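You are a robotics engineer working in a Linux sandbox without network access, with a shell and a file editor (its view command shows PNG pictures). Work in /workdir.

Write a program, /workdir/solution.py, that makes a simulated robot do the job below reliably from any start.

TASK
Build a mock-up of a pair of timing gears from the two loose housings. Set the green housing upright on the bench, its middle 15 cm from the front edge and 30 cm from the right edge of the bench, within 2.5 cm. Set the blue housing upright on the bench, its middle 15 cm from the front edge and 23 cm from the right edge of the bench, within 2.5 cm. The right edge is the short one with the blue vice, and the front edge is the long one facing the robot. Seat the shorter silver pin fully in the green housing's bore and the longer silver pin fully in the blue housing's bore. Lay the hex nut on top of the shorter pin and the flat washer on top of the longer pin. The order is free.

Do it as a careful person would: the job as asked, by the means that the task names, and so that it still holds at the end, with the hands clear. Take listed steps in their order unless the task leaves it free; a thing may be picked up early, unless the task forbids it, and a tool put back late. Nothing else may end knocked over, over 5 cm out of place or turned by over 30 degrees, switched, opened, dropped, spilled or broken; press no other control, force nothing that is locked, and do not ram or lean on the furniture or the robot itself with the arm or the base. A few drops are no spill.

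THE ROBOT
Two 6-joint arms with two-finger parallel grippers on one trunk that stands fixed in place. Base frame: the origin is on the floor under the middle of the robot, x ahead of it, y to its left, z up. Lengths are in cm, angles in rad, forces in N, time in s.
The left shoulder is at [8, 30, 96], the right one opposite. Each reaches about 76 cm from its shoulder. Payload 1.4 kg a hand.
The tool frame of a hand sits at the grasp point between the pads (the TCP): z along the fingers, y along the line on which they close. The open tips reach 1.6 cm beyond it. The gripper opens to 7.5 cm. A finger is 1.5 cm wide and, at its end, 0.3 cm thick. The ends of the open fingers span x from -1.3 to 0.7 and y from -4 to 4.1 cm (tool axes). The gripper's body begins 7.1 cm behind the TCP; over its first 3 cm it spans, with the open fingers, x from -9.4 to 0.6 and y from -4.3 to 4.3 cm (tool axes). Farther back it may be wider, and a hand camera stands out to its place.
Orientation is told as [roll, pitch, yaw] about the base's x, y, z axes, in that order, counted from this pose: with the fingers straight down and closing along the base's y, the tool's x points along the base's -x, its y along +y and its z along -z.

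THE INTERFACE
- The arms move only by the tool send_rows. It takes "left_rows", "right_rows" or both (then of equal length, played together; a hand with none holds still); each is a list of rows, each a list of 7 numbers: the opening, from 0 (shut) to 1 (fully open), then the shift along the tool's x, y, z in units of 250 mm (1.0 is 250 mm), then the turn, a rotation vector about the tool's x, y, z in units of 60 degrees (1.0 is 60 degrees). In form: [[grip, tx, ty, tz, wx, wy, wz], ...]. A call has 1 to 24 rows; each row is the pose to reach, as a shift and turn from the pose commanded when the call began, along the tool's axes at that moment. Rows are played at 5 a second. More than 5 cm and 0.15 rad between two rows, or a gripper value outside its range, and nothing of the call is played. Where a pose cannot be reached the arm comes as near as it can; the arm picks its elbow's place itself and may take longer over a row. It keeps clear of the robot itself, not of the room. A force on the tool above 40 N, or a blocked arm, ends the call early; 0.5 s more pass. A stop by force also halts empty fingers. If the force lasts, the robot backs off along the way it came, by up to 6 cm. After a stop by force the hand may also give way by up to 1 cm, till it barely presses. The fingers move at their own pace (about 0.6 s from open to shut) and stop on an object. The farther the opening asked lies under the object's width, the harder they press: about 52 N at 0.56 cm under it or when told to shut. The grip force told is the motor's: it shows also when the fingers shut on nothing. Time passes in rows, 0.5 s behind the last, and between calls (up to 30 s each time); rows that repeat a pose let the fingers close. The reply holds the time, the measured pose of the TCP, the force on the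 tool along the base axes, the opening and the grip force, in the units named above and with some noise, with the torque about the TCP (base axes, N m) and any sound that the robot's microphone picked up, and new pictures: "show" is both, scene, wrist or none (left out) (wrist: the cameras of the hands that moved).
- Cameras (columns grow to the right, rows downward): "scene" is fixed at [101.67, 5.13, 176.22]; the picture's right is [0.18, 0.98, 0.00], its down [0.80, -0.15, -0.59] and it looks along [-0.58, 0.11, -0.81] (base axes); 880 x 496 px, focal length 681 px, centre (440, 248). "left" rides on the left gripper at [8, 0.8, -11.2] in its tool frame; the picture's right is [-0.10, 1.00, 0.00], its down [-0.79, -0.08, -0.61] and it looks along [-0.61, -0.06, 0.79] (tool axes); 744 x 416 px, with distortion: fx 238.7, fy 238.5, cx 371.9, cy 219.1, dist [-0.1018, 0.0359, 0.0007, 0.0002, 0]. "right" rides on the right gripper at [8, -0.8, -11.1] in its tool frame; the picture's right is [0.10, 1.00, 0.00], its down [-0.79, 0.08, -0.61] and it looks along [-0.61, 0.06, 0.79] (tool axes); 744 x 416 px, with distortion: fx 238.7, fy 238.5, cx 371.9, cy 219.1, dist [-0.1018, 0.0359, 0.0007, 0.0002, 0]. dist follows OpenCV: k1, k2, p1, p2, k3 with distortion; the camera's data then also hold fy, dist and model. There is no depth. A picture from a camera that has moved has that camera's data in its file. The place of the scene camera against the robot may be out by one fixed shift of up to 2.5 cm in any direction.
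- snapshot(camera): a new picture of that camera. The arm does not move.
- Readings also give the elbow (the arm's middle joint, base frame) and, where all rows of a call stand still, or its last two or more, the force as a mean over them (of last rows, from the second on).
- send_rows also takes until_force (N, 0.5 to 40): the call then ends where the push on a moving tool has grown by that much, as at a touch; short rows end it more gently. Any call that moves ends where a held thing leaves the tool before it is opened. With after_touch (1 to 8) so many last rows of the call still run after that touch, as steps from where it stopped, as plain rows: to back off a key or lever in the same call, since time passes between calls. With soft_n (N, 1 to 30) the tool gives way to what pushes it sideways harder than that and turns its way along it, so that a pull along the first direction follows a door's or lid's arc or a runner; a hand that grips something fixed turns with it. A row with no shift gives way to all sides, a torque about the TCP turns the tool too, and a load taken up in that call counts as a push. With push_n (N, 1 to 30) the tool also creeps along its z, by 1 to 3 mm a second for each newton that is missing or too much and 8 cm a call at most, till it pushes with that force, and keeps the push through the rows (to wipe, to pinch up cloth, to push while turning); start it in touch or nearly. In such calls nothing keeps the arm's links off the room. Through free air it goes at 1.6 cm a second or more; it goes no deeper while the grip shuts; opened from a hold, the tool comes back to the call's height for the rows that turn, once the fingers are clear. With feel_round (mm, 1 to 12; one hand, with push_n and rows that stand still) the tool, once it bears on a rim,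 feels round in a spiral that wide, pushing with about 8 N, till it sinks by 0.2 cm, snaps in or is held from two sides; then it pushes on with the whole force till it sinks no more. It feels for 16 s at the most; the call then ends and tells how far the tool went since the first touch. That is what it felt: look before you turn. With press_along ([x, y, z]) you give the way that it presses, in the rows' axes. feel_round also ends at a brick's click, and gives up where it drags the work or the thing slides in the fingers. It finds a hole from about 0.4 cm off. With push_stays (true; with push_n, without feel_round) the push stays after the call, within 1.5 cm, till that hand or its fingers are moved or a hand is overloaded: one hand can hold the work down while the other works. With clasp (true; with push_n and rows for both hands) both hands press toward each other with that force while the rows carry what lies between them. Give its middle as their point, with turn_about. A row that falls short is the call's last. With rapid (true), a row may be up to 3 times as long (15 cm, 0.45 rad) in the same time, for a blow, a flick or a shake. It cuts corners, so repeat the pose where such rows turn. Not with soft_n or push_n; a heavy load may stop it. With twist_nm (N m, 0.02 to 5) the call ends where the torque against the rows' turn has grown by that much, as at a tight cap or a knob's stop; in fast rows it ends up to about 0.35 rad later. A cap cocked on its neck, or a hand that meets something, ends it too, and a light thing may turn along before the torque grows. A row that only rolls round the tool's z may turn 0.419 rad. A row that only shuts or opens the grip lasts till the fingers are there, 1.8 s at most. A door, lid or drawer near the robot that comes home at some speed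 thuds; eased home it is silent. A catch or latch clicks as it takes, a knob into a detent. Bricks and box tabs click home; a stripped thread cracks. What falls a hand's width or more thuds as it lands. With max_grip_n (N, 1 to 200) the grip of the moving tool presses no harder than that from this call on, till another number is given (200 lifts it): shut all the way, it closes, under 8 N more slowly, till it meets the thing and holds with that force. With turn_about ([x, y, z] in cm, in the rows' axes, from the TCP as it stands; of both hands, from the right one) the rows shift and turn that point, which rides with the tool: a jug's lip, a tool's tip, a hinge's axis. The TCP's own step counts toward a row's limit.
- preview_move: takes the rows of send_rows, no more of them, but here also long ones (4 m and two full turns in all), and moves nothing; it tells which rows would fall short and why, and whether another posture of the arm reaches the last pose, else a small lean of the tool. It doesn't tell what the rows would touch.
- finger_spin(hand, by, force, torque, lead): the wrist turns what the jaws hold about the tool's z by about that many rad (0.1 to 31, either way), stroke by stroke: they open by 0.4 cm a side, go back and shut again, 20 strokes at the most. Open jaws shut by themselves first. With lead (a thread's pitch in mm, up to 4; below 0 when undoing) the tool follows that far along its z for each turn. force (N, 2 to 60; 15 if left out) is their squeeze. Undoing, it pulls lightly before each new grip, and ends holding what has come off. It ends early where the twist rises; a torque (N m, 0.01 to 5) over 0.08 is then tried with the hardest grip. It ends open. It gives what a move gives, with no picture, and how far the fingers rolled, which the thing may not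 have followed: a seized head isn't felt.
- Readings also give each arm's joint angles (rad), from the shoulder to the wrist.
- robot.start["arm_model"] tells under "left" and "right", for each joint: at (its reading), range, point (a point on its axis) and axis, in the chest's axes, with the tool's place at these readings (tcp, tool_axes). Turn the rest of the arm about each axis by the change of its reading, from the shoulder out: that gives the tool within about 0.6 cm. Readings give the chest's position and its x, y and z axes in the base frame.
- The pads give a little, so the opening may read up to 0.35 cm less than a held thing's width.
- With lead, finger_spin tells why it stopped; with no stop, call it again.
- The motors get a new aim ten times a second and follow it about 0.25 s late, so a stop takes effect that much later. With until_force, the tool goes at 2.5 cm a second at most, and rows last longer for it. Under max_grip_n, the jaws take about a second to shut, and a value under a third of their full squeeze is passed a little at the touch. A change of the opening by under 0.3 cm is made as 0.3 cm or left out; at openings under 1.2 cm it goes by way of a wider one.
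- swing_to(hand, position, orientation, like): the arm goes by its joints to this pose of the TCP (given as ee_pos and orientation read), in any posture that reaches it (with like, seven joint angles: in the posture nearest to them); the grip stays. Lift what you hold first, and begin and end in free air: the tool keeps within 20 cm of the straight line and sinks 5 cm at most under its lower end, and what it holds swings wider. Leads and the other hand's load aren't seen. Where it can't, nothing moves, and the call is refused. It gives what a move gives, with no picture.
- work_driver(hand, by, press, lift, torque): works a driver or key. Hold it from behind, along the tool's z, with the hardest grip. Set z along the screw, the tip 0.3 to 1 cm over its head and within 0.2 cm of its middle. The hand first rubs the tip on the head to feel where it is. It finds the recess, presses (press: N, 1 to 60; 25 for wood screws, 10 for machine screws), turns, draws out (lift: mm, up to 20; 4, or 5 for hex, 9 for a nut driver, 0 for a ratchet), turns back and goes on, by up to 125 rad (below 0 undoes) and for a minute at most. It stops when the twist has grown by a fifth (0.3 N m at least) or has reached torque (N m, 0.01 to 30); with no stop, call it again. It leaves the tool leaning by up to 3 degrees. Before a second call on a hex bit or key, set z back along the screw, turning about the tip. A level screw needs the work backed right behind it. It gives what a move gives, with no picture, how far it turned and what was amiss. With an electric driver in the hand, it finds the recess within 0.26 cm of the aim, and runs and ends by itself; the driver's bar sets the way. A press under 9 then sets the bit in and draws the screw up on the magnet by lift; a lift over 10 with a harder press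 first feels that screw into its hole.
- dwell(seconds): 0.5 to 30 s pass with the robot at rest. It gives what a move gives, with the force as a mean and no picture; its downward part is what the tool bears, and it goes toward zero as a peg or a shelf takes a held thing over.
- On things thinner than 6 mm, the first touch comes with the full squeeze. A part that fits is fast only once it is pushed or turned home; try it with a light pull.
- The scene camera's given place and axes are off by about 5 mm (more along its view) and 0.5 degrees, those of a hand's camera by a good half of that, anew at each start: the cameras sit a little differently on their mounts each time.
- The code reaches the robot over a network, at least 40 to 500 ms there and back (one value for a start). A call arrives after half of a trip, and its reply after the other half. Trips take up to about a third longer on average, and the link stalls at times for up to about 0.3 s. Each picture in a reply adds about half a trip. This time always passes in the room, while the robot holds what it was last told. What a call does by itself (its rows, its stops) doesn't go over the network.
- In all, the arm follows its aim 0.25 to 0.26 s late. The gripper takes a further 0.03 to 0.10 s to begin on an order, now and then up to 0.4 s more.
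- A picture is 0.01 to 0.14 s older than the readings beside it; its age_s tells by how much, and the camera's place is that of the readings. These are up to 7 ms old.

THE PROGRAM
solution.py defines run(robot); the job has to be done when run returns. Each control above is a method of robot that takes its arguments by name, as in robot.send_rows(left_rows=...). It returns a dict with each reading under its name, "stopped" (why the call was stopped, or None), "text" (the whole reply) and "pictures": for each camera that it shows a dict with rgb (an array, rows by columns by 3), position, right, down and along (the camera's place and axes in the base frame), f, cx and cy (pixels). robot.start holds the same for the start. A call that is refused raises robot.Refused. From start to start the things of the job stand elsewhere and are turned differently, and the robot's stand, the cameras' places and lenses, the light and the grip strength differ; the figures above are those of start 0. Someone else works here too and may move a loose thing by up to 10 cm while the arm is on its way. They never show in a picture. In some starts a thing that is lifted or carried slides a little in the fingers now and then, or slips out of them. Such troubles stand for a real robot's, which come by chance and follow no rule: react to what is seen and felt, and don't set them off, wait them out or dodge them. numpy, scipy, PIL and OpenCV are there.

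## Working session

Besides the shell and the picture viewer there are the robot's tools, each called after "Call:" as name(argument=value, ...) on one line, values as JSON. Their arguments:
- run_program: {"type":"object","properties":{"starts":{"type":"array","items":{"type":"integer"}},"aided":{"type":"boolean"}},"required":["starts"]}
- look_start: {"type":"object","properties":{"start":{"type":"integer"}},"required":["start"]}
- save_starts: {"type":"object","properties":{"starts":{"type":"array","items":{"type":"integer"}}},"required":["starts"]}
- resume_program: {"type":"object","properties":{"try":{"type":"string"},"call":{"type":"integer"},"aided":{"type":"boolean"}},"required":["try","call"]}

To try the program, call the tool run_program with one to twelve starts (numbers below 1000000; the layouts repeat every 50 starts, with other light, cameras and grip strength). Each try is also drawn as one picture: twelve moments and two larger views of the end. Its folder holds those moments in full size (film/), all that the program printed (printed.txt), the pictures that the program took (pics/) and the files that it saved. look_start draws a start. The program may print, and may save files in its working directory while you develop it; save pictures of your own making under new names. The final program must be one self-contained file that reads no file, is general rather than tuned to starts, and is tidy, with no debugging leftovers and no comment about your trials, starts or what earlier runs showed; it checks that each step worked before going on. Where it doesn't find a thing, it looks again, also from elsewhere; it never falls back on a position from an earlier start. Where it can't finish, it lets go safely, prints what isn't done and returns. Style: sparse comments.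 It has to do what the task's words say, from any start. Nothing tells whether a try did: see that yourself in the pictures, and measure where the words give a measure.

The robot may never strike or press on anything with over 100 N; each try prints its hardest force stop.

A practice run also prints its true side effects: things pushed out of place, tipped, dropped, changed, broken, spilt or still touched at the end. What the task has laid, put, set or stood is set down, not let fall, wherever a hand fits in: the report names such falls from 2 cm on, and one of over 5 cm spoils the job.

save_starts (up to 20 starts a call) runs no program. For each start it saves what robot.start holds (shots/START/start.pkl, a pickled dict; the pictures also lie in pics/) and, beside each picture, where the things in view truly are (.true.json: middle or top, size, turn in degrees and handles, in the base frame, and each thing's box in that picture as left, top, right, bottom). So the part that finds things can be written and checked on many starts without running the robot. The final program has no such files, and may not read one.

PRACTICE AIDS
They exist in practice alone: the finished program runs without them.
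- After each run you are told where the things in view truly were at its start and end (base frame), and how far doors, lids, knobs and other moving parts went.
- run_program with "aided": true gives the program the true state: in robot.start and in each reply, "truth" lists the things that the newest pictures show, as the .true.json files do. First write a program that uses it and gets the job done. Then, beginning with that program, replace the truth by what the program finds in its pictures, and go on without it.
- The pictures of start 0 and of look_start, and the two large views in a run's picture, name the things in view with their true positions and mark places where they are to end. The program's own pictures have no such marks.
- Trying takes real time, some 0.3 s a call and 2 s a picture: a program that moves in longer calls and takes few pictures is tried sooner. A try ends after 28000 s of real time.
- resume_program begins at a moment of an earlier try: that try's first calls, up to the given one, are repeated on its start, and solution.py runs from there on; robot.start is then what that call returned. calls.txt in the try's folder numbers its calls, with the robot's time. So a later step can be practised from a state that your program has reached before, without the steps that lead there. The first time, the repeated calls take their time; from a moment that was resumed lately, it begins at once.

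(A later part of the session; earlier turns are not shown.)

```bash
cd /workdir; ls; ls src tmp runs; wc -l src/*
```

```text
pics
runs
shots
solution.py
src
start0
tmp
runs:
002_start0
003_start13
003_start3

src:
a_head.py
b_view.py
c_find.py
d_filter.py
e_arm.py
f_world.py

tmp:
a.png
base.py
cal.pkl
cal.py
fing.py
fitk.py
kin.py
m1.png
m13.png
m7.png
mont.py
ov.py
t_det.py
t_edge.py
t_fing.py
t_fing2.py
t_rep.py
vis.py
z.py
   53 src/a_head.py
  187 src/b_view.py
  106 src/c_find.py
   59 src/d_filter.py
  166 src/e_arm.py
  236 src/f_world.py
  807 total
```

```bash
cd /workdir; cat src/a_head.py src/b_view.py src/c_find.py
```

```text
"""Sets two housings on the bench, seats a pin in each and tops the pins with a nut and a washer.

Lengths are in cm. One Kalman filter holds the places of the parts and of the bench's edges together
with the errors of the cameras and arms; every picture refines it by fitting the parts' outlines.
"""
import cv2
import numpy as np
from scipy.linalg import block_diag
from scipy.spatial.transform import Rotation

BENCH = 82.0
UP = np.array([0.0, 0.0, 1.0])
FINGERS_DOWN = np.diag([-1.0, 1.0, -1.0])
JOINTS = [0, 1, 3, 4, 5, 6]

# Radius where it is gripped, and height.
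SIZE = {"green": (2.0, 2.0), "blue": (1.8, 2.3), "short": (1.25, 4.8), "long": (1.25, 5.7),
        "pin": (1.25, 5.25), "nut": (0.86, 0.8), "washer": (1.2, 0.25)}
HOUSINGS = ("green", "blue")
PINS = ("short", "long", "pin")
BORE = 1.39
FLANGE = (2.9, 2.4, 0.4)
FROM_EDGES = {"green": (15.0, 30.0), "blue": (15.0, 23.0)}
GOES_ON = {"short": "green", "long": "blue", "nut": "short", "washer": "long"}


def rot(v):
    return cv2.Rodrigues(np.array(v, float))[0]


def rotvec(R):
    return Rotation.from_matrix(R).as_rotvec()


def norm(v):
    return np.linalg.norm(v, axis=-1)


def unit(v):
    return v / (norm(v)[..., None] + 1e-12)


def wrap(angle, period=2 * np.pi):
    return (angle + period / 2) % period - period / 2


def grid(xs, ys):
    return np.stack(np.meshgrid(xs, ys, indexing="ij"), -1).reshape(-1, 2)


def on_bench(xy):
    xy = np.asarray(xy, float)[..., :2]
    return np.concatenate([xy, np.full(xy.shape[:-1] + (1,), BENCH)], -1)


# ---------------------------------------------------------------- pictures

def sample(image, uv):
    flat = uv.reshape(-1, 2).astype(np.float32)
    count = len(flat)
    flat = np.pad(flat, ((0, 512 - count % 512), (0, 0))).reshape(-1, 512, 2)
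    out = cv2.remap(image, flat, None, cv2.INTER_LINEAR, borderMode=cv2.BORDER_REPLICATE)
    return out.reshape(-1, *image.shape[2:])[:count].reshape(*uv.shape[:-1], *image.shape[2:])


def blur(image, sigma):
    return cv2.GaussianBlur(image, (0, 0), sigma)


def normals(uv):
    t = unit(np.gradient(uv, axis=-2))
    return np.stack([t[..., 1], -t[..., 0]], -1)


class View:
    """A picture with its lens, its pose (eye, axes) and a field of edge directions."""

    def __init__(self, picture):
        self.eye = np.array(picture["position"], float)
        told = np.array([picture["right"], picture["down"], picture["along"]]).T
        self.axes = Rotation.from_matrix(told).as_matrix()
        self.focal = np.array([picture["f"], picture.get("fy", picture["f"])])
        self.centre = np.array([picture["cx"], picture["cy"]]) - 0.5
        self.dist = np.array(picture.get("dist", np.zeros(5)), float)
        self.rgb = blur(picture["rgb"].astype(np.float32), 0.6)
        self.hand = None
        self.solids = {}
        log = np.log(self.rgb + 25)
        gx, gy = (cv2.Sobel(log, cv2.CV_32F, dx, 1 - dx, ksize=3, scale=1 / 8) for dx in (1, 0))
        xx, yy, xy = (blur((a * b).mean(2), 0.7) for a, b in ((gx, gx), (gy, gy), (gx, gy)))
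        self.noise = float(np.sqrt(np.percentile(xx + yy, 30)))
        floor = (2.2 * self.noise) ** 2 + 0.006 ** 2
        self.field = np.dstack([xx - yy, 2 * xy, xx + yy]) / (xx + yy + floor)[..., None]

    def lens(self, local):
        z = np.maximum(local[..., 2], 1e-3)
        x, y = np.clip(local[..., 0] / z, -3, 3), np.clip(local[..., 1] / z, -3, 3)
        k1, k2, p1, p2, k3 = self.dist
        r2 = x * x + y * y
        gain = 1 + r2 * (k1 + r2 * (k2 + r2 * k3))
        u = x * gain + 2 * p1 * x * y + p2 * (r2 + 2 * x * x)
        v = y * gain + p1 * (r2 + 2 * y * y) + 2 * p2 * x * y
        return np.stack([u, v], -1) * self.focal + self.centre

    def project(self, points):
        return self.lens((points - self.eye) @ self.axes)

    def pixels(self, points):
        """Pixels to a cm at these points."""
        return self.focal[0] / norm(points - self.eye)

    def shows(self, points, but=None):
        """Which points are in the picture and hidden neither by the camera's hand nor by a known part."""
        uv = self.project(points)
        seen = (uv > 3).all(-1) & (uv < np.array(self.rgb.shape[1::-1]) - 4).all(-1)
        if self.hand is not None:
            p, R, opening = self.hand
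            for faces in hand_solids(opening):
                seen &= ~pierces((self.eye - p) @ R, (points - p) @ R, faces)
        for part, (p, R) in self.solids.items():
            if part is not but:
                radius, height = SIZE[part.kind]
                seen &= ~blocked((self.eye - p) @ R, (points - p) @ R, radius + 0.06, 0, height + 0.04)
        return seen

    def agreement(self, uv, n):
        """Per piece of outline: 1 where the picture has an edge along it, -1 across it, else 0."""
        f = sample(self.field, uv)
        return (f[..., 0] * (n[..., 0] ** 2 - n[..., 1] ** 2) + f[..., 1] * 2 * n[..., 0] * n[..., 1]).mean(-1)

    def snap(self, uv, reach):
        """Moves each piece of outline onto the nearest edge; gives it with its normals and contrast."""
        n = normals(uv)
        t = np.arange(-reach - 0.75, reach + 0.76, 0.25)
        profile = sample(self.rgb, uv[:, :, None] + t[:, None] * n[:, :, None]).mean(1)
        slope = np.sqrt(((profile[:, 4:] - profile[:, :-4]) ** 2).mean(-1))
        t = t[3:-3]
        before, here, after = slope[:, :-2], slope[:, 1:-1], slope[:, 2:]
        peaks = here * ((here >= before) & (here >= after))
        best = np.argmax(peaks * np.exp(-(t / reach) ** 2), 1)
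        at = np.arange(len(uv)), best
        bend = np.minimum(before[at] - 2 * here[at] + after[at], -1e-9)
        offset = t[best] + 0.125 * np.clip((before[at] - after[at]) / bend, -1, 1)
        return uv + offset[:, None, None] * n, n, peaks[at] / (profile.mean((1, 2)) + 25)


# ---------------------------------------------------------------- outlines (pieces of 4 points)

def arc(radius, z, start, end, pieces):
    a = (start + (end - start) * (np.arange(4 * pieces) + 0.5) / (4 * pieces)).reshape(pieces, 4)
    return np.stack([radius * np.cos(a), radius * np.sin(a), np.full_like(a, z)], -1)


def ring(radius, z, pieces):
    return arc(radius, z, 0, 2 * np.pi, pieces)


def line(p, q, pieces):
    t = ((np.arange(4 * pieces) + 0.5) / (4 * pieces)).reshape(pieces, 4, 1)
    return np.array(p) * (1 - t) + np.array(q) * t


def blocked(eye, points, radius, z0, z1):
    """Whether an upright cylinder round the origin stands between the eye and the points."""
    d = points - eye
    rise = np.where(np.abs(d[..., 2]) < 1e-6, 1e-6, d[..., 2])
    ta, tb = (z0 - eye[2]) / rise, (z1 - eye[2]) / rise
    lo, hi = np.maximum(np.minimum(ta, tb), 0), np.minimum(np.maximum(ta, tb), 1)
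    nearest = np.clip(-(d[..., :2] @ eye[:2]) / ((d[..., :2] ** 2).sum(-1) + 1e-9), lo, hi)
    return (lo < hi) & (norm(eye[:2] + nearest[..., None] * d[..., :2]) < radius)


def pierces(eye, points, faces):
    """Whether the solid {x: faces[:, :3] @ x <= faces[:, 3]} stands between the eye and the points."""
    rate = (points - eye) @ faces[:, :3].T
    t = (faces[:, 3] - faces[:, :3] @ eye) / np.where(np.abs(rate) < 1e-6, 1e-6, rate)
    return np.where(rate <= -1e-6, t, 0).max(-1) < np.where(rate > -1e-6, t, 1).min(-1).clip(max=1)


def hand_solids(opening):
    inner = opening / 2 - 0.08
    solids = [np.array([[1, 0, 0, 1.0], [-1, 0, 0, 9.4], [0, 1, 0, 6.3], [0, -1, 0, 6.3], [0, 0, 1, -4.4]])]
    for side in (1, -1):
        solids.append(np.array([[1, 0, 0, 0.75], [0, 0, 1, 1.75], [0, -side, 0, -inner],
                                [0, side, 0.3, inner + 1.0], [-1, 0, 1, 2.3]]))
    return solids


def finger_outline(opening):
    """Both fingers as their hand's camera sees them, in the tool frame; the normals point inward."""
    front = [(0.62, 1.68, -3.4), (0.62, 0.8, -1.4), (0.62, 0.46, 0.3), (0.62, 0.26, 1.5)]
    back = [(-0.49, 0.02, 1.6), (-0.86, 0.02, 1.2), (-1.49, 0.02, 0.5), (-2.1, 0.02, -0.3)]
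    pieces = [line(p, q, 2) for edge in (front, back) for p, q in zip(edge, edge[1:])]
    one = np.vstack(pieces + [line((0.54, 0.18, 1.6), (0.54, 0.04, 1.6), 1)]) + [0, opening / 2, 0]
    return np.vstack([one, one[:, ::-1] * [1, -1, 1]])


def flange_outline(kind, eye):
    a, b, top = FLANGE
    corners = np.array([[a, -b], [a, b], [-a, b], [-a, -b], [a, -b]])
    out = []
    for i, (p, q) in enumerate(zip(corners, corners[1:])):
        along = unit(q - p)
        p, q = p + 0.8 * along, q - 0.8 * along
        if kind == "blue":  # one corner is chipped: leave out both that it may be
            p, q = p + 1.3 * along * (i % 2 == 0), q - 1.4 * along * (i % 2 == 1)
        z = 0.0 if (eye[:2] - p) @ [along[1], -along[0]] > 0 else top
        out.append(line([*p, z], [*q, z], 3))
    out = np.vstack(out)
    radius, height = SIZE[kind]
    return out[~blocked(eye, out, radius + 0.15, 0, height + 0.15).any(1)]


def outline(kind, eye, corners=True):
    """The edges of a part seen from eye, both in the part's frame (origin in the middle of its foot)."""
    radius, height = SIZE[kind]
    if kind == "washer":
        return np.vstack([ring(radius, height, 10), ring(0.65, height, 6)])
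    if kind == "nut":
        tips = [(0.93 * np.cos(a), 0.93 * np.sin(a), height - 0.05) for a in np.arange(7) * np.pi / 3]
        flats = [line(p, q, 2) for p, q in zip(tips, tips[1:])]
        return np.vstack([ring(0.42, height, 6)] + (flats if corners else [ring(radius, height - 0.05, 6)]))
    facing = np.arctan2(eye[1], eye[0])
    half = np.arccos(min(radius / (norm(eye[:2]) + 1e-9), 1))

    def flanks(z0, z1, pieces):
        feet = [radius * np.array([np.cos(a), np.sin(a)]) for a in (facing + half, facing - half)]
        return [line([*foot, z0], [*foot, z1], pieces) for foot in feet if half > 0.7]

    if kind in HOUSINGS:
        back = arc(radius, height - 0.05, facing + half, facing - half + 2 * np.pi, 5)
        out = [ring(BORE, height, 12), back] + flanks(0.9, height - 0.1, 1)
        return np.vstack(out + ([flange_outline(kind, eye)] if corners else []))
    out = flanks(0.8 if kind == "pin" else 0.2, height - 0.2, 4)
    for z, face_seen, pieces in ((height, eye[2] > height + 1, 10), (0.0, eye[2] < -1, 10)):
        if face_seen:
            out.append(ring(radius - 0.03, z, pieces))
        elif half > 0.7 and kind != "pin":
            out.append(arc(radius - 0.02, z, facing - half, facing + half, 5))
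    return np.vstack(out or [ring(radius, height, 10)])


# ---------------------------------------------------------------- searching a picture

def edge_profile(view, axis, at, span):
    """How much of each bench-plane line {axis: at} over the span is an edge, and how much is in view."""
    along = np.arange(*span, 0.4)
    best = np.zeros(len(at))
    for turn in np.radians([-1.5, -0.75, 0.75, 1.5, 0]):
        xy = np.empty((len(at), len(along), 2))
        xy[..., axis] = at[:, None] + turn * (along - along.mean())
        xy[..., 1 - axis] = along
        uv = view.project(on_bench(xy))
        seen = view.shows(on_bench(xy))
        agree = view.agreement(uv[:, :, None], normals(uv)[:, :, None])
        best = np.maximum(best, (agree * seen).sum(1) / np.maximum(seen.sum(1), 0.4 * len(along)))
    return best, np.minimum(seen.mean(1) / 0.4, 1)


def find_edge(views, axis, inside, span):
    """The first straight edge that the views agree on, going down the axis from inside the bench."""
    at = np.arange(inside, inside - 36, -0.1)
    profiles = [edge_profile(view, axis, at, span) for view in views]
    share = sum(p for p, _ in profiles) / np.maximum(sum(w for _, w in profiles), 1)
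    share = blur(share[None], 1.5)[0]
    if share.max() < 0.35:
        return None
    first = np.argmax(share > 0.8 * share.max())
    return at[first + np.argmax(share[first:first + 8])]


def tinted(rgb, kind):
    r, g, b = np.moveaxis(rgb + 10, -1, 0)
    if kind == "green":
        return (g > 1.3 * r) & (b > 1.12 * r) & (g > 1.05 * b)
    return (b > 1.25 * g) & (b > 1.25 * r) & (g < 1.2 * r)


def likeness(view, kind, spots, R, but=None):
    """How well the part, turned by R and with its foot at each of the nearby spots, fits the picture."""
    radius, height = SIZE[kind]

    def place(points):
        return spots[:, None, None] + points @ R.T

    def colours(points):
        return sample(view.rgb, view.project(place(points)))

    def level(points):
        return np.log(np.median(colours(points).mean(-1), axis=(1, 2)) + 10)

    def busy(points):
        return sample(view.field[..., 2], view.project(place(points))).mean((1, 2))

    def visible_mean(values, points, least):
        seen = view.shows(place(points)[:, :, 1], but)
        return (values * seen).sum(1) / np.maximum(seen.sum(1), least * seen.shape[1])

    edges = outline(kind, (view.eye - spots.mean(0)) @ R, corners=False)
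    uv = view.project(place(edges))
    score = visible_mean(view.agreement(uv, normals(uv[len(uv) // 2])), edges, 0.4 if but else 0.7)
    if kind in HOUSINGS:
        body = np.vstack([ring(radius - 0.2, height, 6), ring(2.2, 0.4, 4)])
        colour = visible_mean(tinted(colours(body), kind).mean(-1), body, 0.4)
        return 0.5 * score + 0.5 * colour - tinted(colours(ring(5.0, 0.5, 6)), kind).mean((1, 2))
    if but:
        return score
    middle, around = ring(0.08, height, 1), level(ring(radius + 0.9, 0, 3))
    face = level(ring(0.7 * radius + 0.05, height, 3))
    score -= np.clip(around - face - 0.25, 0, 0.5)
    if kind in PINS:
        return score - 0.15 * busy(ring(0.3, height, 1))
    score -= 0.3 * busy(ring(radius + 1.1, 0.3, 5))
    if kind == "nut":
        return score + np.clip(face - level(middle), -0.4, 0.4) - 0.2
    return score + 0.1 - np.clip(np.abs(level(middle) - around) - 0.15, 0, 0.5)


def scan(view, kind, low, high):
    """Scores of the upright part at the spots of a grid on the bench."""
    step = 0.4 if kind in HOUSINGS else 0.2
    tile = grid(np.arange(0, 4, step), np.arange(0, 4, step))
    spots, scores = [np.zeros((0, 3))], [np.zeros(0)]
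    for corner in grid(np.arange(low[0], high[0], 4), np.arange(low[1], high[1], 4)):
        some = on_bench(corner + tile)
        top = some + UP * SIZE[kind][1]
        some = some[view.shows(top) & (view.pixels(top) > 2.5)]
        if kind in HOUSINGS and len(some):
            rims = some[:, None] + ring(SIZE[kind][0] - 0.2, SIZE[kind][1], 2).reshape(-1, 3)
            some = some[tinted(sample(view.rgb, view.project(rims)), kind).any(1)]
        if len(some):
            spots.append(some)
            scores.append(likeness(view, kind, some, np.eye(3)))
    return np.vstack(spots), np.concatenate(scores)


def best_turn(view, kind, p, R):
    """R turned about the part's axis so that the flange or the nut's flats fit the picture."""
    turns = [R @ rot(UP * a) for a in np.radians(np.arange(0, 60 if kind == "nut" else 180, 4))]
    scores = []
    for turn in turns:
        eye = (view.eye - p) @ turn
        points = p + (outline(kind, eye) if kind == "nut" else flange_outline(kind, eye)) @ turn.T
        uv = view.project(points)
        scores.append((view.agreement(uv, normals(uv)) * view.shows(points[:, 1])).sum())
    return turns[np.argmax(scores)]
```

```bash
cd /workdir; cat src/d_filter.py src/e_arm.py src/f_world.py
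```

```text
# ---------------------------------------------------------------- estimation

class Filter:
    """An iterated Kalman filter over named blocks of unknowns."""

    def __init__(self):
        self.x, self.cov, self.at = np.zeros(0), np.zeros((0, 0)), {}

    def reset(self, name, mean, sd):
        if name not in self.at:
            self.at[name] = np.arange(len(sd)) + len(self.x)
            self.x, self.cov = np.pad(self.x, (0, len(sd))), np.pad(self.cov, (0, len(sd)))
        self.fade(name, 0, sd)
        self.x[self.at[name]] = mean

    def fade(self, name, keep, sd):
        """Scales a block by keep and makes it less sure by sd."""
        i = self.at[name]
        self.x[i] *= keep
        self.cov[i] *= keep
        self.cov[:, i] *= keep
        self.cov[i, i] += np.square(sd)

    def sd(self, name):
        return np.sqrt(np.maximum(np.diag(self.cov)[self.at[name]], 0))

    def linear(self, function, x, names):
        value = function(x)
        slope = np.zeros((len(value), len(x)))
        for i in np.concatenate([self.at[name] for name in names]):
            if self.cov[i, i] > 0:
                nudged = x.copy()
                nudged[i] += 1e-4
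                slope[:, i] = (function(nudged) - value) / 1e-4
        return value, slope

    def replace(self, name, function, names, sd):
        """A block becomes a function of the unknowns."""
        value, slope = self.linear(function, self.x, names)
        change = np.eye(len(self.x))
        change[self.at[name]] = slope
        self.cov = change @ self.cov @ change.T
        self.x[self.at[name]] = value
        self.fade(name, 1, sd)

    def fit(self, misfit, names, x, sd, shared=0):
        """The unknowns and their covariance if misfit(x) is 0 but for noise; outliers count little."""
        value, slope = self.linear(misfit, x, names)
        wanted = slope @ (x - self.x) - value
        spread = slope @ self.cov @ slope.T + shared
        variance = np.square(sd) + np.zeros(len(value))
        for _ in range(4):
            inverse = np.linalg.inv(spread + np.diag(variance))
            variance = np.square(sd) + (variance * (inverse @ wanted)) ** 2 / 1.5
        gain = self.cov @ slope.T @ inverse
        cov = self.cov - gain @ slope @ self.cov
        return self.x + gain @ wanted, (cov + cov.T) / 2


# ---------------------------------------------------------------- the arms

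class Arm:
    """Kinematics with the learnt errors, and motion that takes up the joints' friction."""

    FRICTION = np.radians([0.22, 0.7, 0.55, 0.4, 0.27, 0.33])
    SWAY = np.array([0.003] * 3 + [0.08] * 3)

    def __init__(self, robot, name, estimate):
        self.robot, self.name, self.estimate = robot, name, estimate
        start = robot.start
        model = start["arm_model"][name]
        chest = np.array(start["chest axes"])
        self.zero = np.array(model["at"])[JOINTS]
        self.limits = np.array(model["range"])[JOINTS]
        self.pivots = np.array(model["point"])[JOINTS] @ chest + start["chest position"]
        self.axes = unit(np.array(model["axis"])[JOINTS] @ chest)
        self.home = (np.array(model["tcp"]) @ chest + start["chest position"],
                     Rotation.from_matrix((np.array(model["tool_axes"]) @ chest).T).as_matrix())
        self.blocks = [name + " joints", name + " sway", name + " camera"]
        estimate.reset(self.blocks[0], 0, [0.02, 0.02, 0.025, 0.04, 0.04, 0.045, 0.015, 0.025, 0.025])
        estimate.reset(self.blocks[1], 0, self.SWAY)
        estimate.reset(self.blocks[2], 0, [0.005] * 3 + [0.27] * 3)
        self.read(start)
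        self.grip = self.opening / 7.5
        self.commanded = self.q.copy()
        self.slack = np.array([-self.FRICTION, self.FRICTION])
        self.finger_views = 0
        p, R = self.chain(self.q)[:2]
        camera = View(start["pictures"][name])
        self.mount = (camera.eye - p) @ R, R.T @ camera.axes

    def read(self, reply):
        self.opening = reply[self.name + "_opening"]
        self.force = np.array(reply[self.name + "_contact_force"])
        p = np.array(reply[self.name + "_ee_pos"])
        R = Rotation.from_euler("xyz", reply[self.name + "_orientation"]).as_matrix() @ FINGERS_DOWN
        self.q = self.solve(p, R, np.array(reply[self.name + "_joint angles"])[JOINTS], as_read=True)[0]
        self.state = self.chain(self.q)

    def chain(self, q):
        """The tool's pose as read, its Jacobian, and how the joints' offsets and sag displace it."""
        M, shift, axes, pivots = np.eye(3), np.zeros(3), [], []
        for axis, pivot, angle in zip(self.axes, self.pivots, q - self.zero):
            axes.append(M @ axis)
            pivots.append(M @ pivot + shift)
            M = M @ rot(axis * angle)
            shift = pivots[-1] - M @ pivot
        p, R = M @ self.home[0] + shift, M @ self.home[1]
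        axes, pivots = np.array(axes), np.array(pivots)
        J = np.vstack([axes.T, np.cross(axes, p - pivots).T])
        torque = (np.cross(pivots[5] - pivots[1:4], -UP) * axes[1:4]).sum(1) / [40, 30, 20]
        return p, R, J, np.hstack([J, J[:, 1:4] * torque, np.eye(6)])

    def pose(self, x=None, state=None):
        """Where the tool truly is."""
        p, R, _, effect = state or self.state
        x = self.estimate.x if x is None else x
        error = effect @ np.concatenate([x[self.estimate.at[name]] for name in self.blocks[:2]])
        return p + error[3:], rot(error[:3]) @ R

    def lens_in_tool(self, x):
        error = x[self.estimate.at[self.blocks[2]]]
        return self.mount[0] + error[3:], rot(error[:3]) @ self.mount[1]

    def camera(self, x):
        (p, R), (eye, axes) = self.pose(x), self.lens_in_tool(x)
        return p + R @ eye, R @ axes

    def solve(self, p, R, q, as_read=False):
        """Joint angles near q for this pose, and whether they reach it."""
        for _ in range(25):
            state = self.chain(q)
            here, turned = state[:2] if as_read else self.pose(state=state)
            miss = np.r_[20 * cv2.Rodrigues(R @ turned.T)[0].ravel(), p - here]
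            if norm(miss) < 0.003:
                return q, True
            J = state[2] * np.array([20, 20, 20, 1, 1, 1])[:, None]
            step = np.linalg.solve(J.T @ J + 0.5 * np.eye(6), J.T @ miss)
            q = q + step / max(1, np.abs(step).max() / 0.4)
            if not as_read:
                q = np.clip(q, np.maximum(self.limits[:, 0], [-9, -9, 0.35, -9, -9, -9]), self.limits[:, 1])
        return q, False

    def bearing(self, p):
        return np.arctan2(p[1] - self.pivots[0, 1], p[0] - self.pivots[0, 0])

    def margin(self, p, R):
        """How far the joints stay from their ends and the elbow from straight; below 0 if out of reach."""
        if norm(p - R @ [4.3, 0, 16.7] - self.pivots[1]) > 63:
            return -1.0
        q, reached = self.solve(p, R, np.array([self.bearing(p) * self.axes[0, 2], 0.7, 1.3, 0.8, 1.57, 0]))
        return min((q - self.limits[:, 0]).min(), (self.limits[:, 1] - q).min(), q[2] - 0.4) if reached else -1.0

    def play(self, joints, touching=False, **options):
        """Sends commanded joint angles as rows; tells whether the call ran to its end."""
        p0, R0 = self.chain(self.commanded)[:2]
        rows = []
        for q in joints:
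            p, R = self.chain(q)[:2]
            rows.append([float(v) for v in (self.grip, *((p - p0) @ R0 / 25), *(rotvec(R0.T @ R) * 3 / np.pi))])
        before, (p, R) = self.q, self.pose()
        reply = self.robot.send_rows(**{self.name + "_rows": rows}, show="none", **options)
        self.read(reply)
        moved = self.q - before
        self.commanded = joints[-1]
        if reply["stopped"]:
            self.commanded = self.q + self.slack.mean(0)
        elif not touching:
            self.learn_friction(moved)
        here, turned = self.pose()
        keep = np.exp(-(norm(here - p) + 15 * norm(rotvec(turned @ R.T))) / 25)
        self.estimate.fade(self.blocks[1], keep, self.SWAY * np.sqrt(1.02 - keep ** 2))
        return not reply["stopped"]

    def learn_friction(self, moved):
        lag = self.commanded - self.q
        for j in range(6):
            side = int(moved[j] > 0)
            if abs(moved[j]) > 0.03:
                self.slack[:, j] += lag[j] - self.slack[side, j]
                self.slack[1 - side, j] = lag[j] - 2 * self.FRICTION[j] * np.sign(moved[j])
            elif abs(moved[j]) > 0.001:
                self.slack[side, j] = lag[j]
        self.slack = np.array([np.minimum(self.slack[0], lag), np.maximum(self.slack[1], lag)])

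    def follow(self, poses, step=2.5, **options):
        """Moves the tool through these true poses, by about step cm a row."""
        (p0, R0), q, goals = self.pose(), self.q, []
        for p, R in poses:
            turn = rotvec(R @ R0.T)
            count = int(max(norm(p - p0) / step, norm(turn) / min(0.11, step * 0.06))) + 1
            for t in np.arange(1, count + 1) / count:
                q = self.solve(p0 + t * (p - p0), rot(t * turn) @ R0, q)[0]
                goals.append(q)
            p0, R0 = p, R
        while goals:
            joints, q, lead = [], self.q, self.commanded - self.q
            for goal in goals[:23]:
                moving = np.abs(goal - q) > 0.0005
                lead = np.where(moving, np.where(goal > q, self.slack[1], self.slack[0]), lead)
                q = np.where(moving, goal, q)
                joints.append(q + lead)
            goals = goals[23:]
            if not self.play(joints + joints[-1:], **options):
                return False
        return True

    def settle(self, p, R, within, tries=4):
        """Corrects until the tool is that near p."""
        for _ in range(tries):
            if norm(self.pose()[0] - p) < within:
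                return True
            self.follow([(p, R)])
        return norm(self.pose()[0] - p) < within

    def set_grip(self, opening, force=200):
        self.grip = float(np.clip(opening / 7.5, 0, 1))
        self.play([self.commanded] * (6 if force < 200 else 2), touching=True, max_grip_n=force)


def hand_turn(yaw, tilt):
    """The tool's axes with the fingers leaning by tilt toward the bearing yaw, closing level."""
    return rot(UP * yaw) @ rot([0, -tilt, 0]) @ FINGERS_DOWN


# ---------------------------------------------------------------- what is known of the parts

class Part:
    """Its pose is a block of the filter: a foot point and a small turn on top of .turn, in its holder's frame."""

    def __init__(self, kind, name):
        self.kind, self.name = kind, name
        self.holder, self.turn = None, np.eye(3)
        self.known = self.turn_known = False
        self.sightings = 0
        self.rejected = []


class World:
    FOUND = {"green": 0.5, "blue": 0.5, "nut": 0.3, "washer": 0.25, "pin": 0.35, "short": 0.35, "long": 0.35}

    def __init__(self, robot):
        self.robot = robot
        self.estimate = Filter()
        self.estimate.reset("scene", 0, [0.008] * 3 + [1.4] * 3)
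        self.arms = [Arm(robot, name, self.estimate) for name in ("right", "left")]
        kinds = ("green", "blue", "pin", "pin", "nut", "washer")
        self.parts = [Part(kind, f"part {i}") for i, kind in enumerate(kinds)]
        self.corner = None

    def part(self, kind):
        return next(part for part in self.parts if part.kind == kind)

    def pose(self, part, x=None):
        x = self.estimate.x if x is None else x
        block = x[self.estimate.at[part.name]]
        p, R = block[:3], rot(block[3:]) @ part.turn
        if part.holder is None:
            return p, R
        tool, turned = part.holder.pose(x)
        return tool + turned @ p, turned @ R

    def place(self, part):
        return self.pose(part)[0]

    def hold(self, part, arm):
        """The fingers have shut on the part, which centres it between them and squares it to them."""
        def in_tool(x):
            (tool, turned), p = arm.pose(x), self.pose(part, x)[0]
            return np.r_[(p - tool) @ turned * [1, 0, 1], 0, 0, 0]

        turn = arm.pose()[1].T @ self.pose(part)[1]
        self.estimate.replace(part.name, in_tool, [part.name] + arm.blocks, [0.06, 0.03, 0.06, 0.008, 0.015, 0.03])
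        axis = turn[:, 2]
        part.holder, part.turn = arm, rot(np.cross(axis, unit(axis * [1, 0, 1]))) @ turn

    def let_go(self, part, level):
        """The part now stands upright with its foot at this level."""
        turn = self.pose(part)[1]
        self.estimate.replace(part.name, lambda x: np.r_[self.pose(part, x)[0][:2], level, 0, 0, 0],
                              [part.name] + part.holder.blocks, [0.15, 0.15, 0, 0, 0, 0.05])
        part.holder, part.turn = None, rot(UP * np.arctan2(turn[1, 0], turn[0, 0]))

    def camera(self, arm, view):
        """The function that gives a view's true eye and axes from the unknowns, and the blocks that it uses."""
        if arm is not None:
            return arm.camera, list(arm.blocks)
        eye, axes, i = view.eye, view.axes, self.estimate.at["scene"]
        return lambda x: (eye + x[i[3:]], rot(x[i[:3]]) @ axes), ["scene"]

    def aim(self, view, x):
        view.eye, view.axes = view.camera(x)
        view.hand = (*view.arm.pose(x), view.arm.opening) if view.arm else None
        view.solids = {part: self.pose(part, x) for part in self.parts if part.known}

    def look(self, arm=None, picture=None):
        """Takes a picture with that arm's camera, or the scene's, and learns from it."""
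        if picture is None:
            name = arm.name if arm else "scene"
            reply = self.robot.snapshot(camera=name)
            picture = reply["pictures"][name]
            for each in self.arms:
                each.read(reply)
        view = View(picture)
        view.arm = arm
        view.camera, view.blocks = self.camera(arm, view)
        if arm and arm.finger_views < 3 and arm.opening > 7 and not any(p.holder is arm for p in self.parts):
            self.fit_fingers(view, arm)
        self.track(view, [part for part in self.parts if part.known and part.holder in (None, arm)])
        return view

    def fit_fingers(self, view, arm):
        estimate, fingers = self.estimate, finger_outline(arm.opening)

        def predicted(x):
            eye, axes = arm.lens_in_tool(x)
            return view.lens((fingers - eye) @ axes)

        x = estimate.x
        uv = predicted(x)
        shifts = grid(np.arange(-16, 17.0), np.arange(-16, 17.0))[:, None, None]
        level, inward = np.log(view.rgb.mean(2) + 25), 2 * normals(uv)
        darker = np.clip(sample(level, uv + shifts - inward) - sample(level, uv + shifts + inward), -0.4, 0.4)
        if darker.mean((1, 2)).max() < 0.15:
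            return
        uv = uv + shifts[np.argmax(darker.mean((1, 2)))]
        for reach in (4, 3, 2):
            found, n, contrast = view.snap(uv, reach)
            x, cov = estimate.fit(lambda x: ((predicted(x) - found) * n).sum(-1).mean(-1), arm.blocks[2:], x,
                                  0.5 + 0.03 / (contrast + 0.003))
            uv = predicted(x)
        estimate.x, estimate.cov = x, cov
        arm.finger_views += 1

    def track(self, view, parts):
        """Finds the parts near where they are expected, then fits all unknowns to their outlines."""
        estimate = self.estimate
        x, cov = estimate.x.copy(), estimate.cov.copy()
        view.seen, view.missed = [], []
        for part in parts:
            self.aim(view, x)
            p, R = view.solids[part]
            height = SIZE[part.kind][1]
            edges = p + outline(part.kind, (view.eye - p) @ R, corners=False) @ R.T
            share, scale = view.shows(edges[:, 1], part).mean(), view.pixels(p)
            if share < 0.35 or scale < (5 if view.arm else 0):
                continue

            def pixel(x, offset=np.zeros(3)):
                (eye, axes), (p, R) = view.camera(x), self.pose(part, x)
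                return view.lens((p + R[:, 2] * height + offset - eye) @ axes)

            expected, slope = estimate.linear(pixel, x, view.blocks + [part.name])
            spread = slope @ cov @ slope.T + np.eye(2)
            reach = np.clip(3.5 * np.sqrt(np.linalg.eigvalsh(spread)[1]) / scale, 0.8, 6)
            steps = np.arange(-reach, reach, max(0.8 / scale, reach / 30))
            sight = unit(p - view.eye)
            across = unit(np.cross(view.axes[:, 1], sight))
            offsets = grid(steps, steps) @ np.array([across, np.cross(sight, across)])
            shifts = pixel(x, offsets) - expected
            surprise = np.sqrt((shifts @ np.linalg.inv(spread) * shifts).sum(1))
            scores = likeness(view, part.kind, p + offsets, R, part)
            best = np.argmax(scores - 0.025 * np.minimum(surprise, 6))
            self.note(view, part, scores[best], surprise[best], share, scale)
            if scores[best] < self.FOUND[part.kind]:
                view.missed += [part] if share > 0.7 else []
                continue
            if surprise[best] > 4.5:
                nudge = [0.5, 0.05, 0.5, 0, 0.15, 0] if part.holder else [0.6, 0.6, 0, 0, 0, 0.15]
                estimate.fade(part.name, 1, nudge)
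                i = estimate.at[part.name]
                cov[i, i] += np.square(nudge)
                slope = estimate.linear(pixel, x, view.blocks + [part.name])[1]
                spread = slope @ cov @ slope.T + np.eye(2)
            gain = cov @ slope.T @ np.linalg.inv(spread)
            x, cov = x + gain @ shifts[best], cov - gain @ slope @ cov
            view.seen.append(part)
            part.sightings += view.arm is not None
        if view.seen:
            self.fit_outlines(view, x)
        self.aim(view, estimate.x)
        for part in view.seen:
            if not part.turn_known and (part.kind in HOUSINGS or part.kind == "nut"):
                p, R = view.solids.pop(part)
                if part.holder is None and view.pixels(p) > (10 if part.kind == "nut" else 0):
                    part.turn, part.turn_known = best_turn(view, part.kind, p, R), True
                    i = estimate.at[part.name][5]
                    estimate.x[i], estimate.cov[i, i] = 0, 0.1 ** 2
                view.solids[part] = p, R

    def fit_outlines(self, view, x):
        for reach in (3, 2, 2):
            self.aim(view, x)
            pieces, sd, shared = [], [], []
            for part in view.seen:
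                p, R = view.solids[part]
                local = outline(part.kind, (view.eye - p) @ R, part.turn_known)
                local = local[view.shows(p + local @ R.T, part).all(1)]
                if len(local) > 2:
                    found, n, contrast = view.snap(view.project(p + local @ R.T), reach)
                    pieces.append((part, local, found, n))
                    sd.append(0.4 + 0.6 * view.noise / (contrast + 1e-4))
                    outward = np.sign(((found - found.mean((0, 1))) * n).sum((1, 2)))
                    shared.append(np.c_[0.2 * n.mean(1), 0.25 * outward])
            if not pieces:
                return

            def misfit(x):
                eye, axes = view.camera(x)
                out = []
                for part, local, found, n in pieces:
                    p, R = self.pose(part, x)
                    out.append(((view.lens((p + local @ R.T - eye) @ axes) - found) * n).sum(-1).mean(-1))
                return np.concatenate(out)

            names = view.blocks + [part.name for part in view.seen]
            x, cov = self.estimate.fit(misfit, names, x, np.concatenate(sd), block_diag(*[s @ s.T for s in shared]))
        self.estimate.x, self.estimate.cov = x, cov

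    def note(self, *a):
        pass

    def search(self, view, part, low, high):
        """Looks for a part all over a stretch of the bench; if it is there, it is known from now on."""
        part.known = False
        self.aim(view, self.estimate.x)
        kinds = ("short", "long") if part.kind == "pin" else (part.kind,)
        best = self.FOUND[part.kind], None, None
        for kind in kinds:
            spots, scores = scan(view, kind, low, high)
            for other, (p, _) in view.solids.items():
                scores[norm(spots - on_bench(p)) < SIZE[other.kind][0] + SIZE[kind][0]] = 0
            for p in part.rejected:
                scores[norm(spots - p) < 1.5] = 0
            if len(scores) and scores.max() > best[0]:
                best = scores.max(), spots[np.argmax(scores)], kind
        if best[1] is None:
            return False
        self.note(view, part, best[0], -1, 1, 1)
        self.put(view, part, best[1] + UP * (SIZE[best[2]][1] - SIZE[part.kind][1]))
        return True

    def put(self, view, part, spot):
        """Starts the part's block at a spot seen in this view, and as unsure as that view's pose is."""
        ray = (spot - view.eye) @ view.axes

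        def where(x):
            eye, axes = view.camera(x)
            d = axes @ ray
            return np.r_[eye + d * (spot[2] - eye[2]) / d[2], 0, 0, 0]

        self.estimate.reset(part.name, 0, np.zeros(6))
        self.estimate.replace(part.name, where, view.blocks, [0.3, 0.3, 0, 0, 0, 0])
        if part.kind == "pin":
            i, sight = self.estimate.at[part.name][:3], spot + UP * SIZE["pin"][1] - view.eye
            self.estimate.cov[np.ix_(i, i)] += np.outer(sight, sight) * (0.6 / sight[2]) ** 2
        part.holder, part.turn = None, np.eye(3)
        part.known, part.turn_known, part.sightings = True, False, 0
        self.track(view, [part])
```

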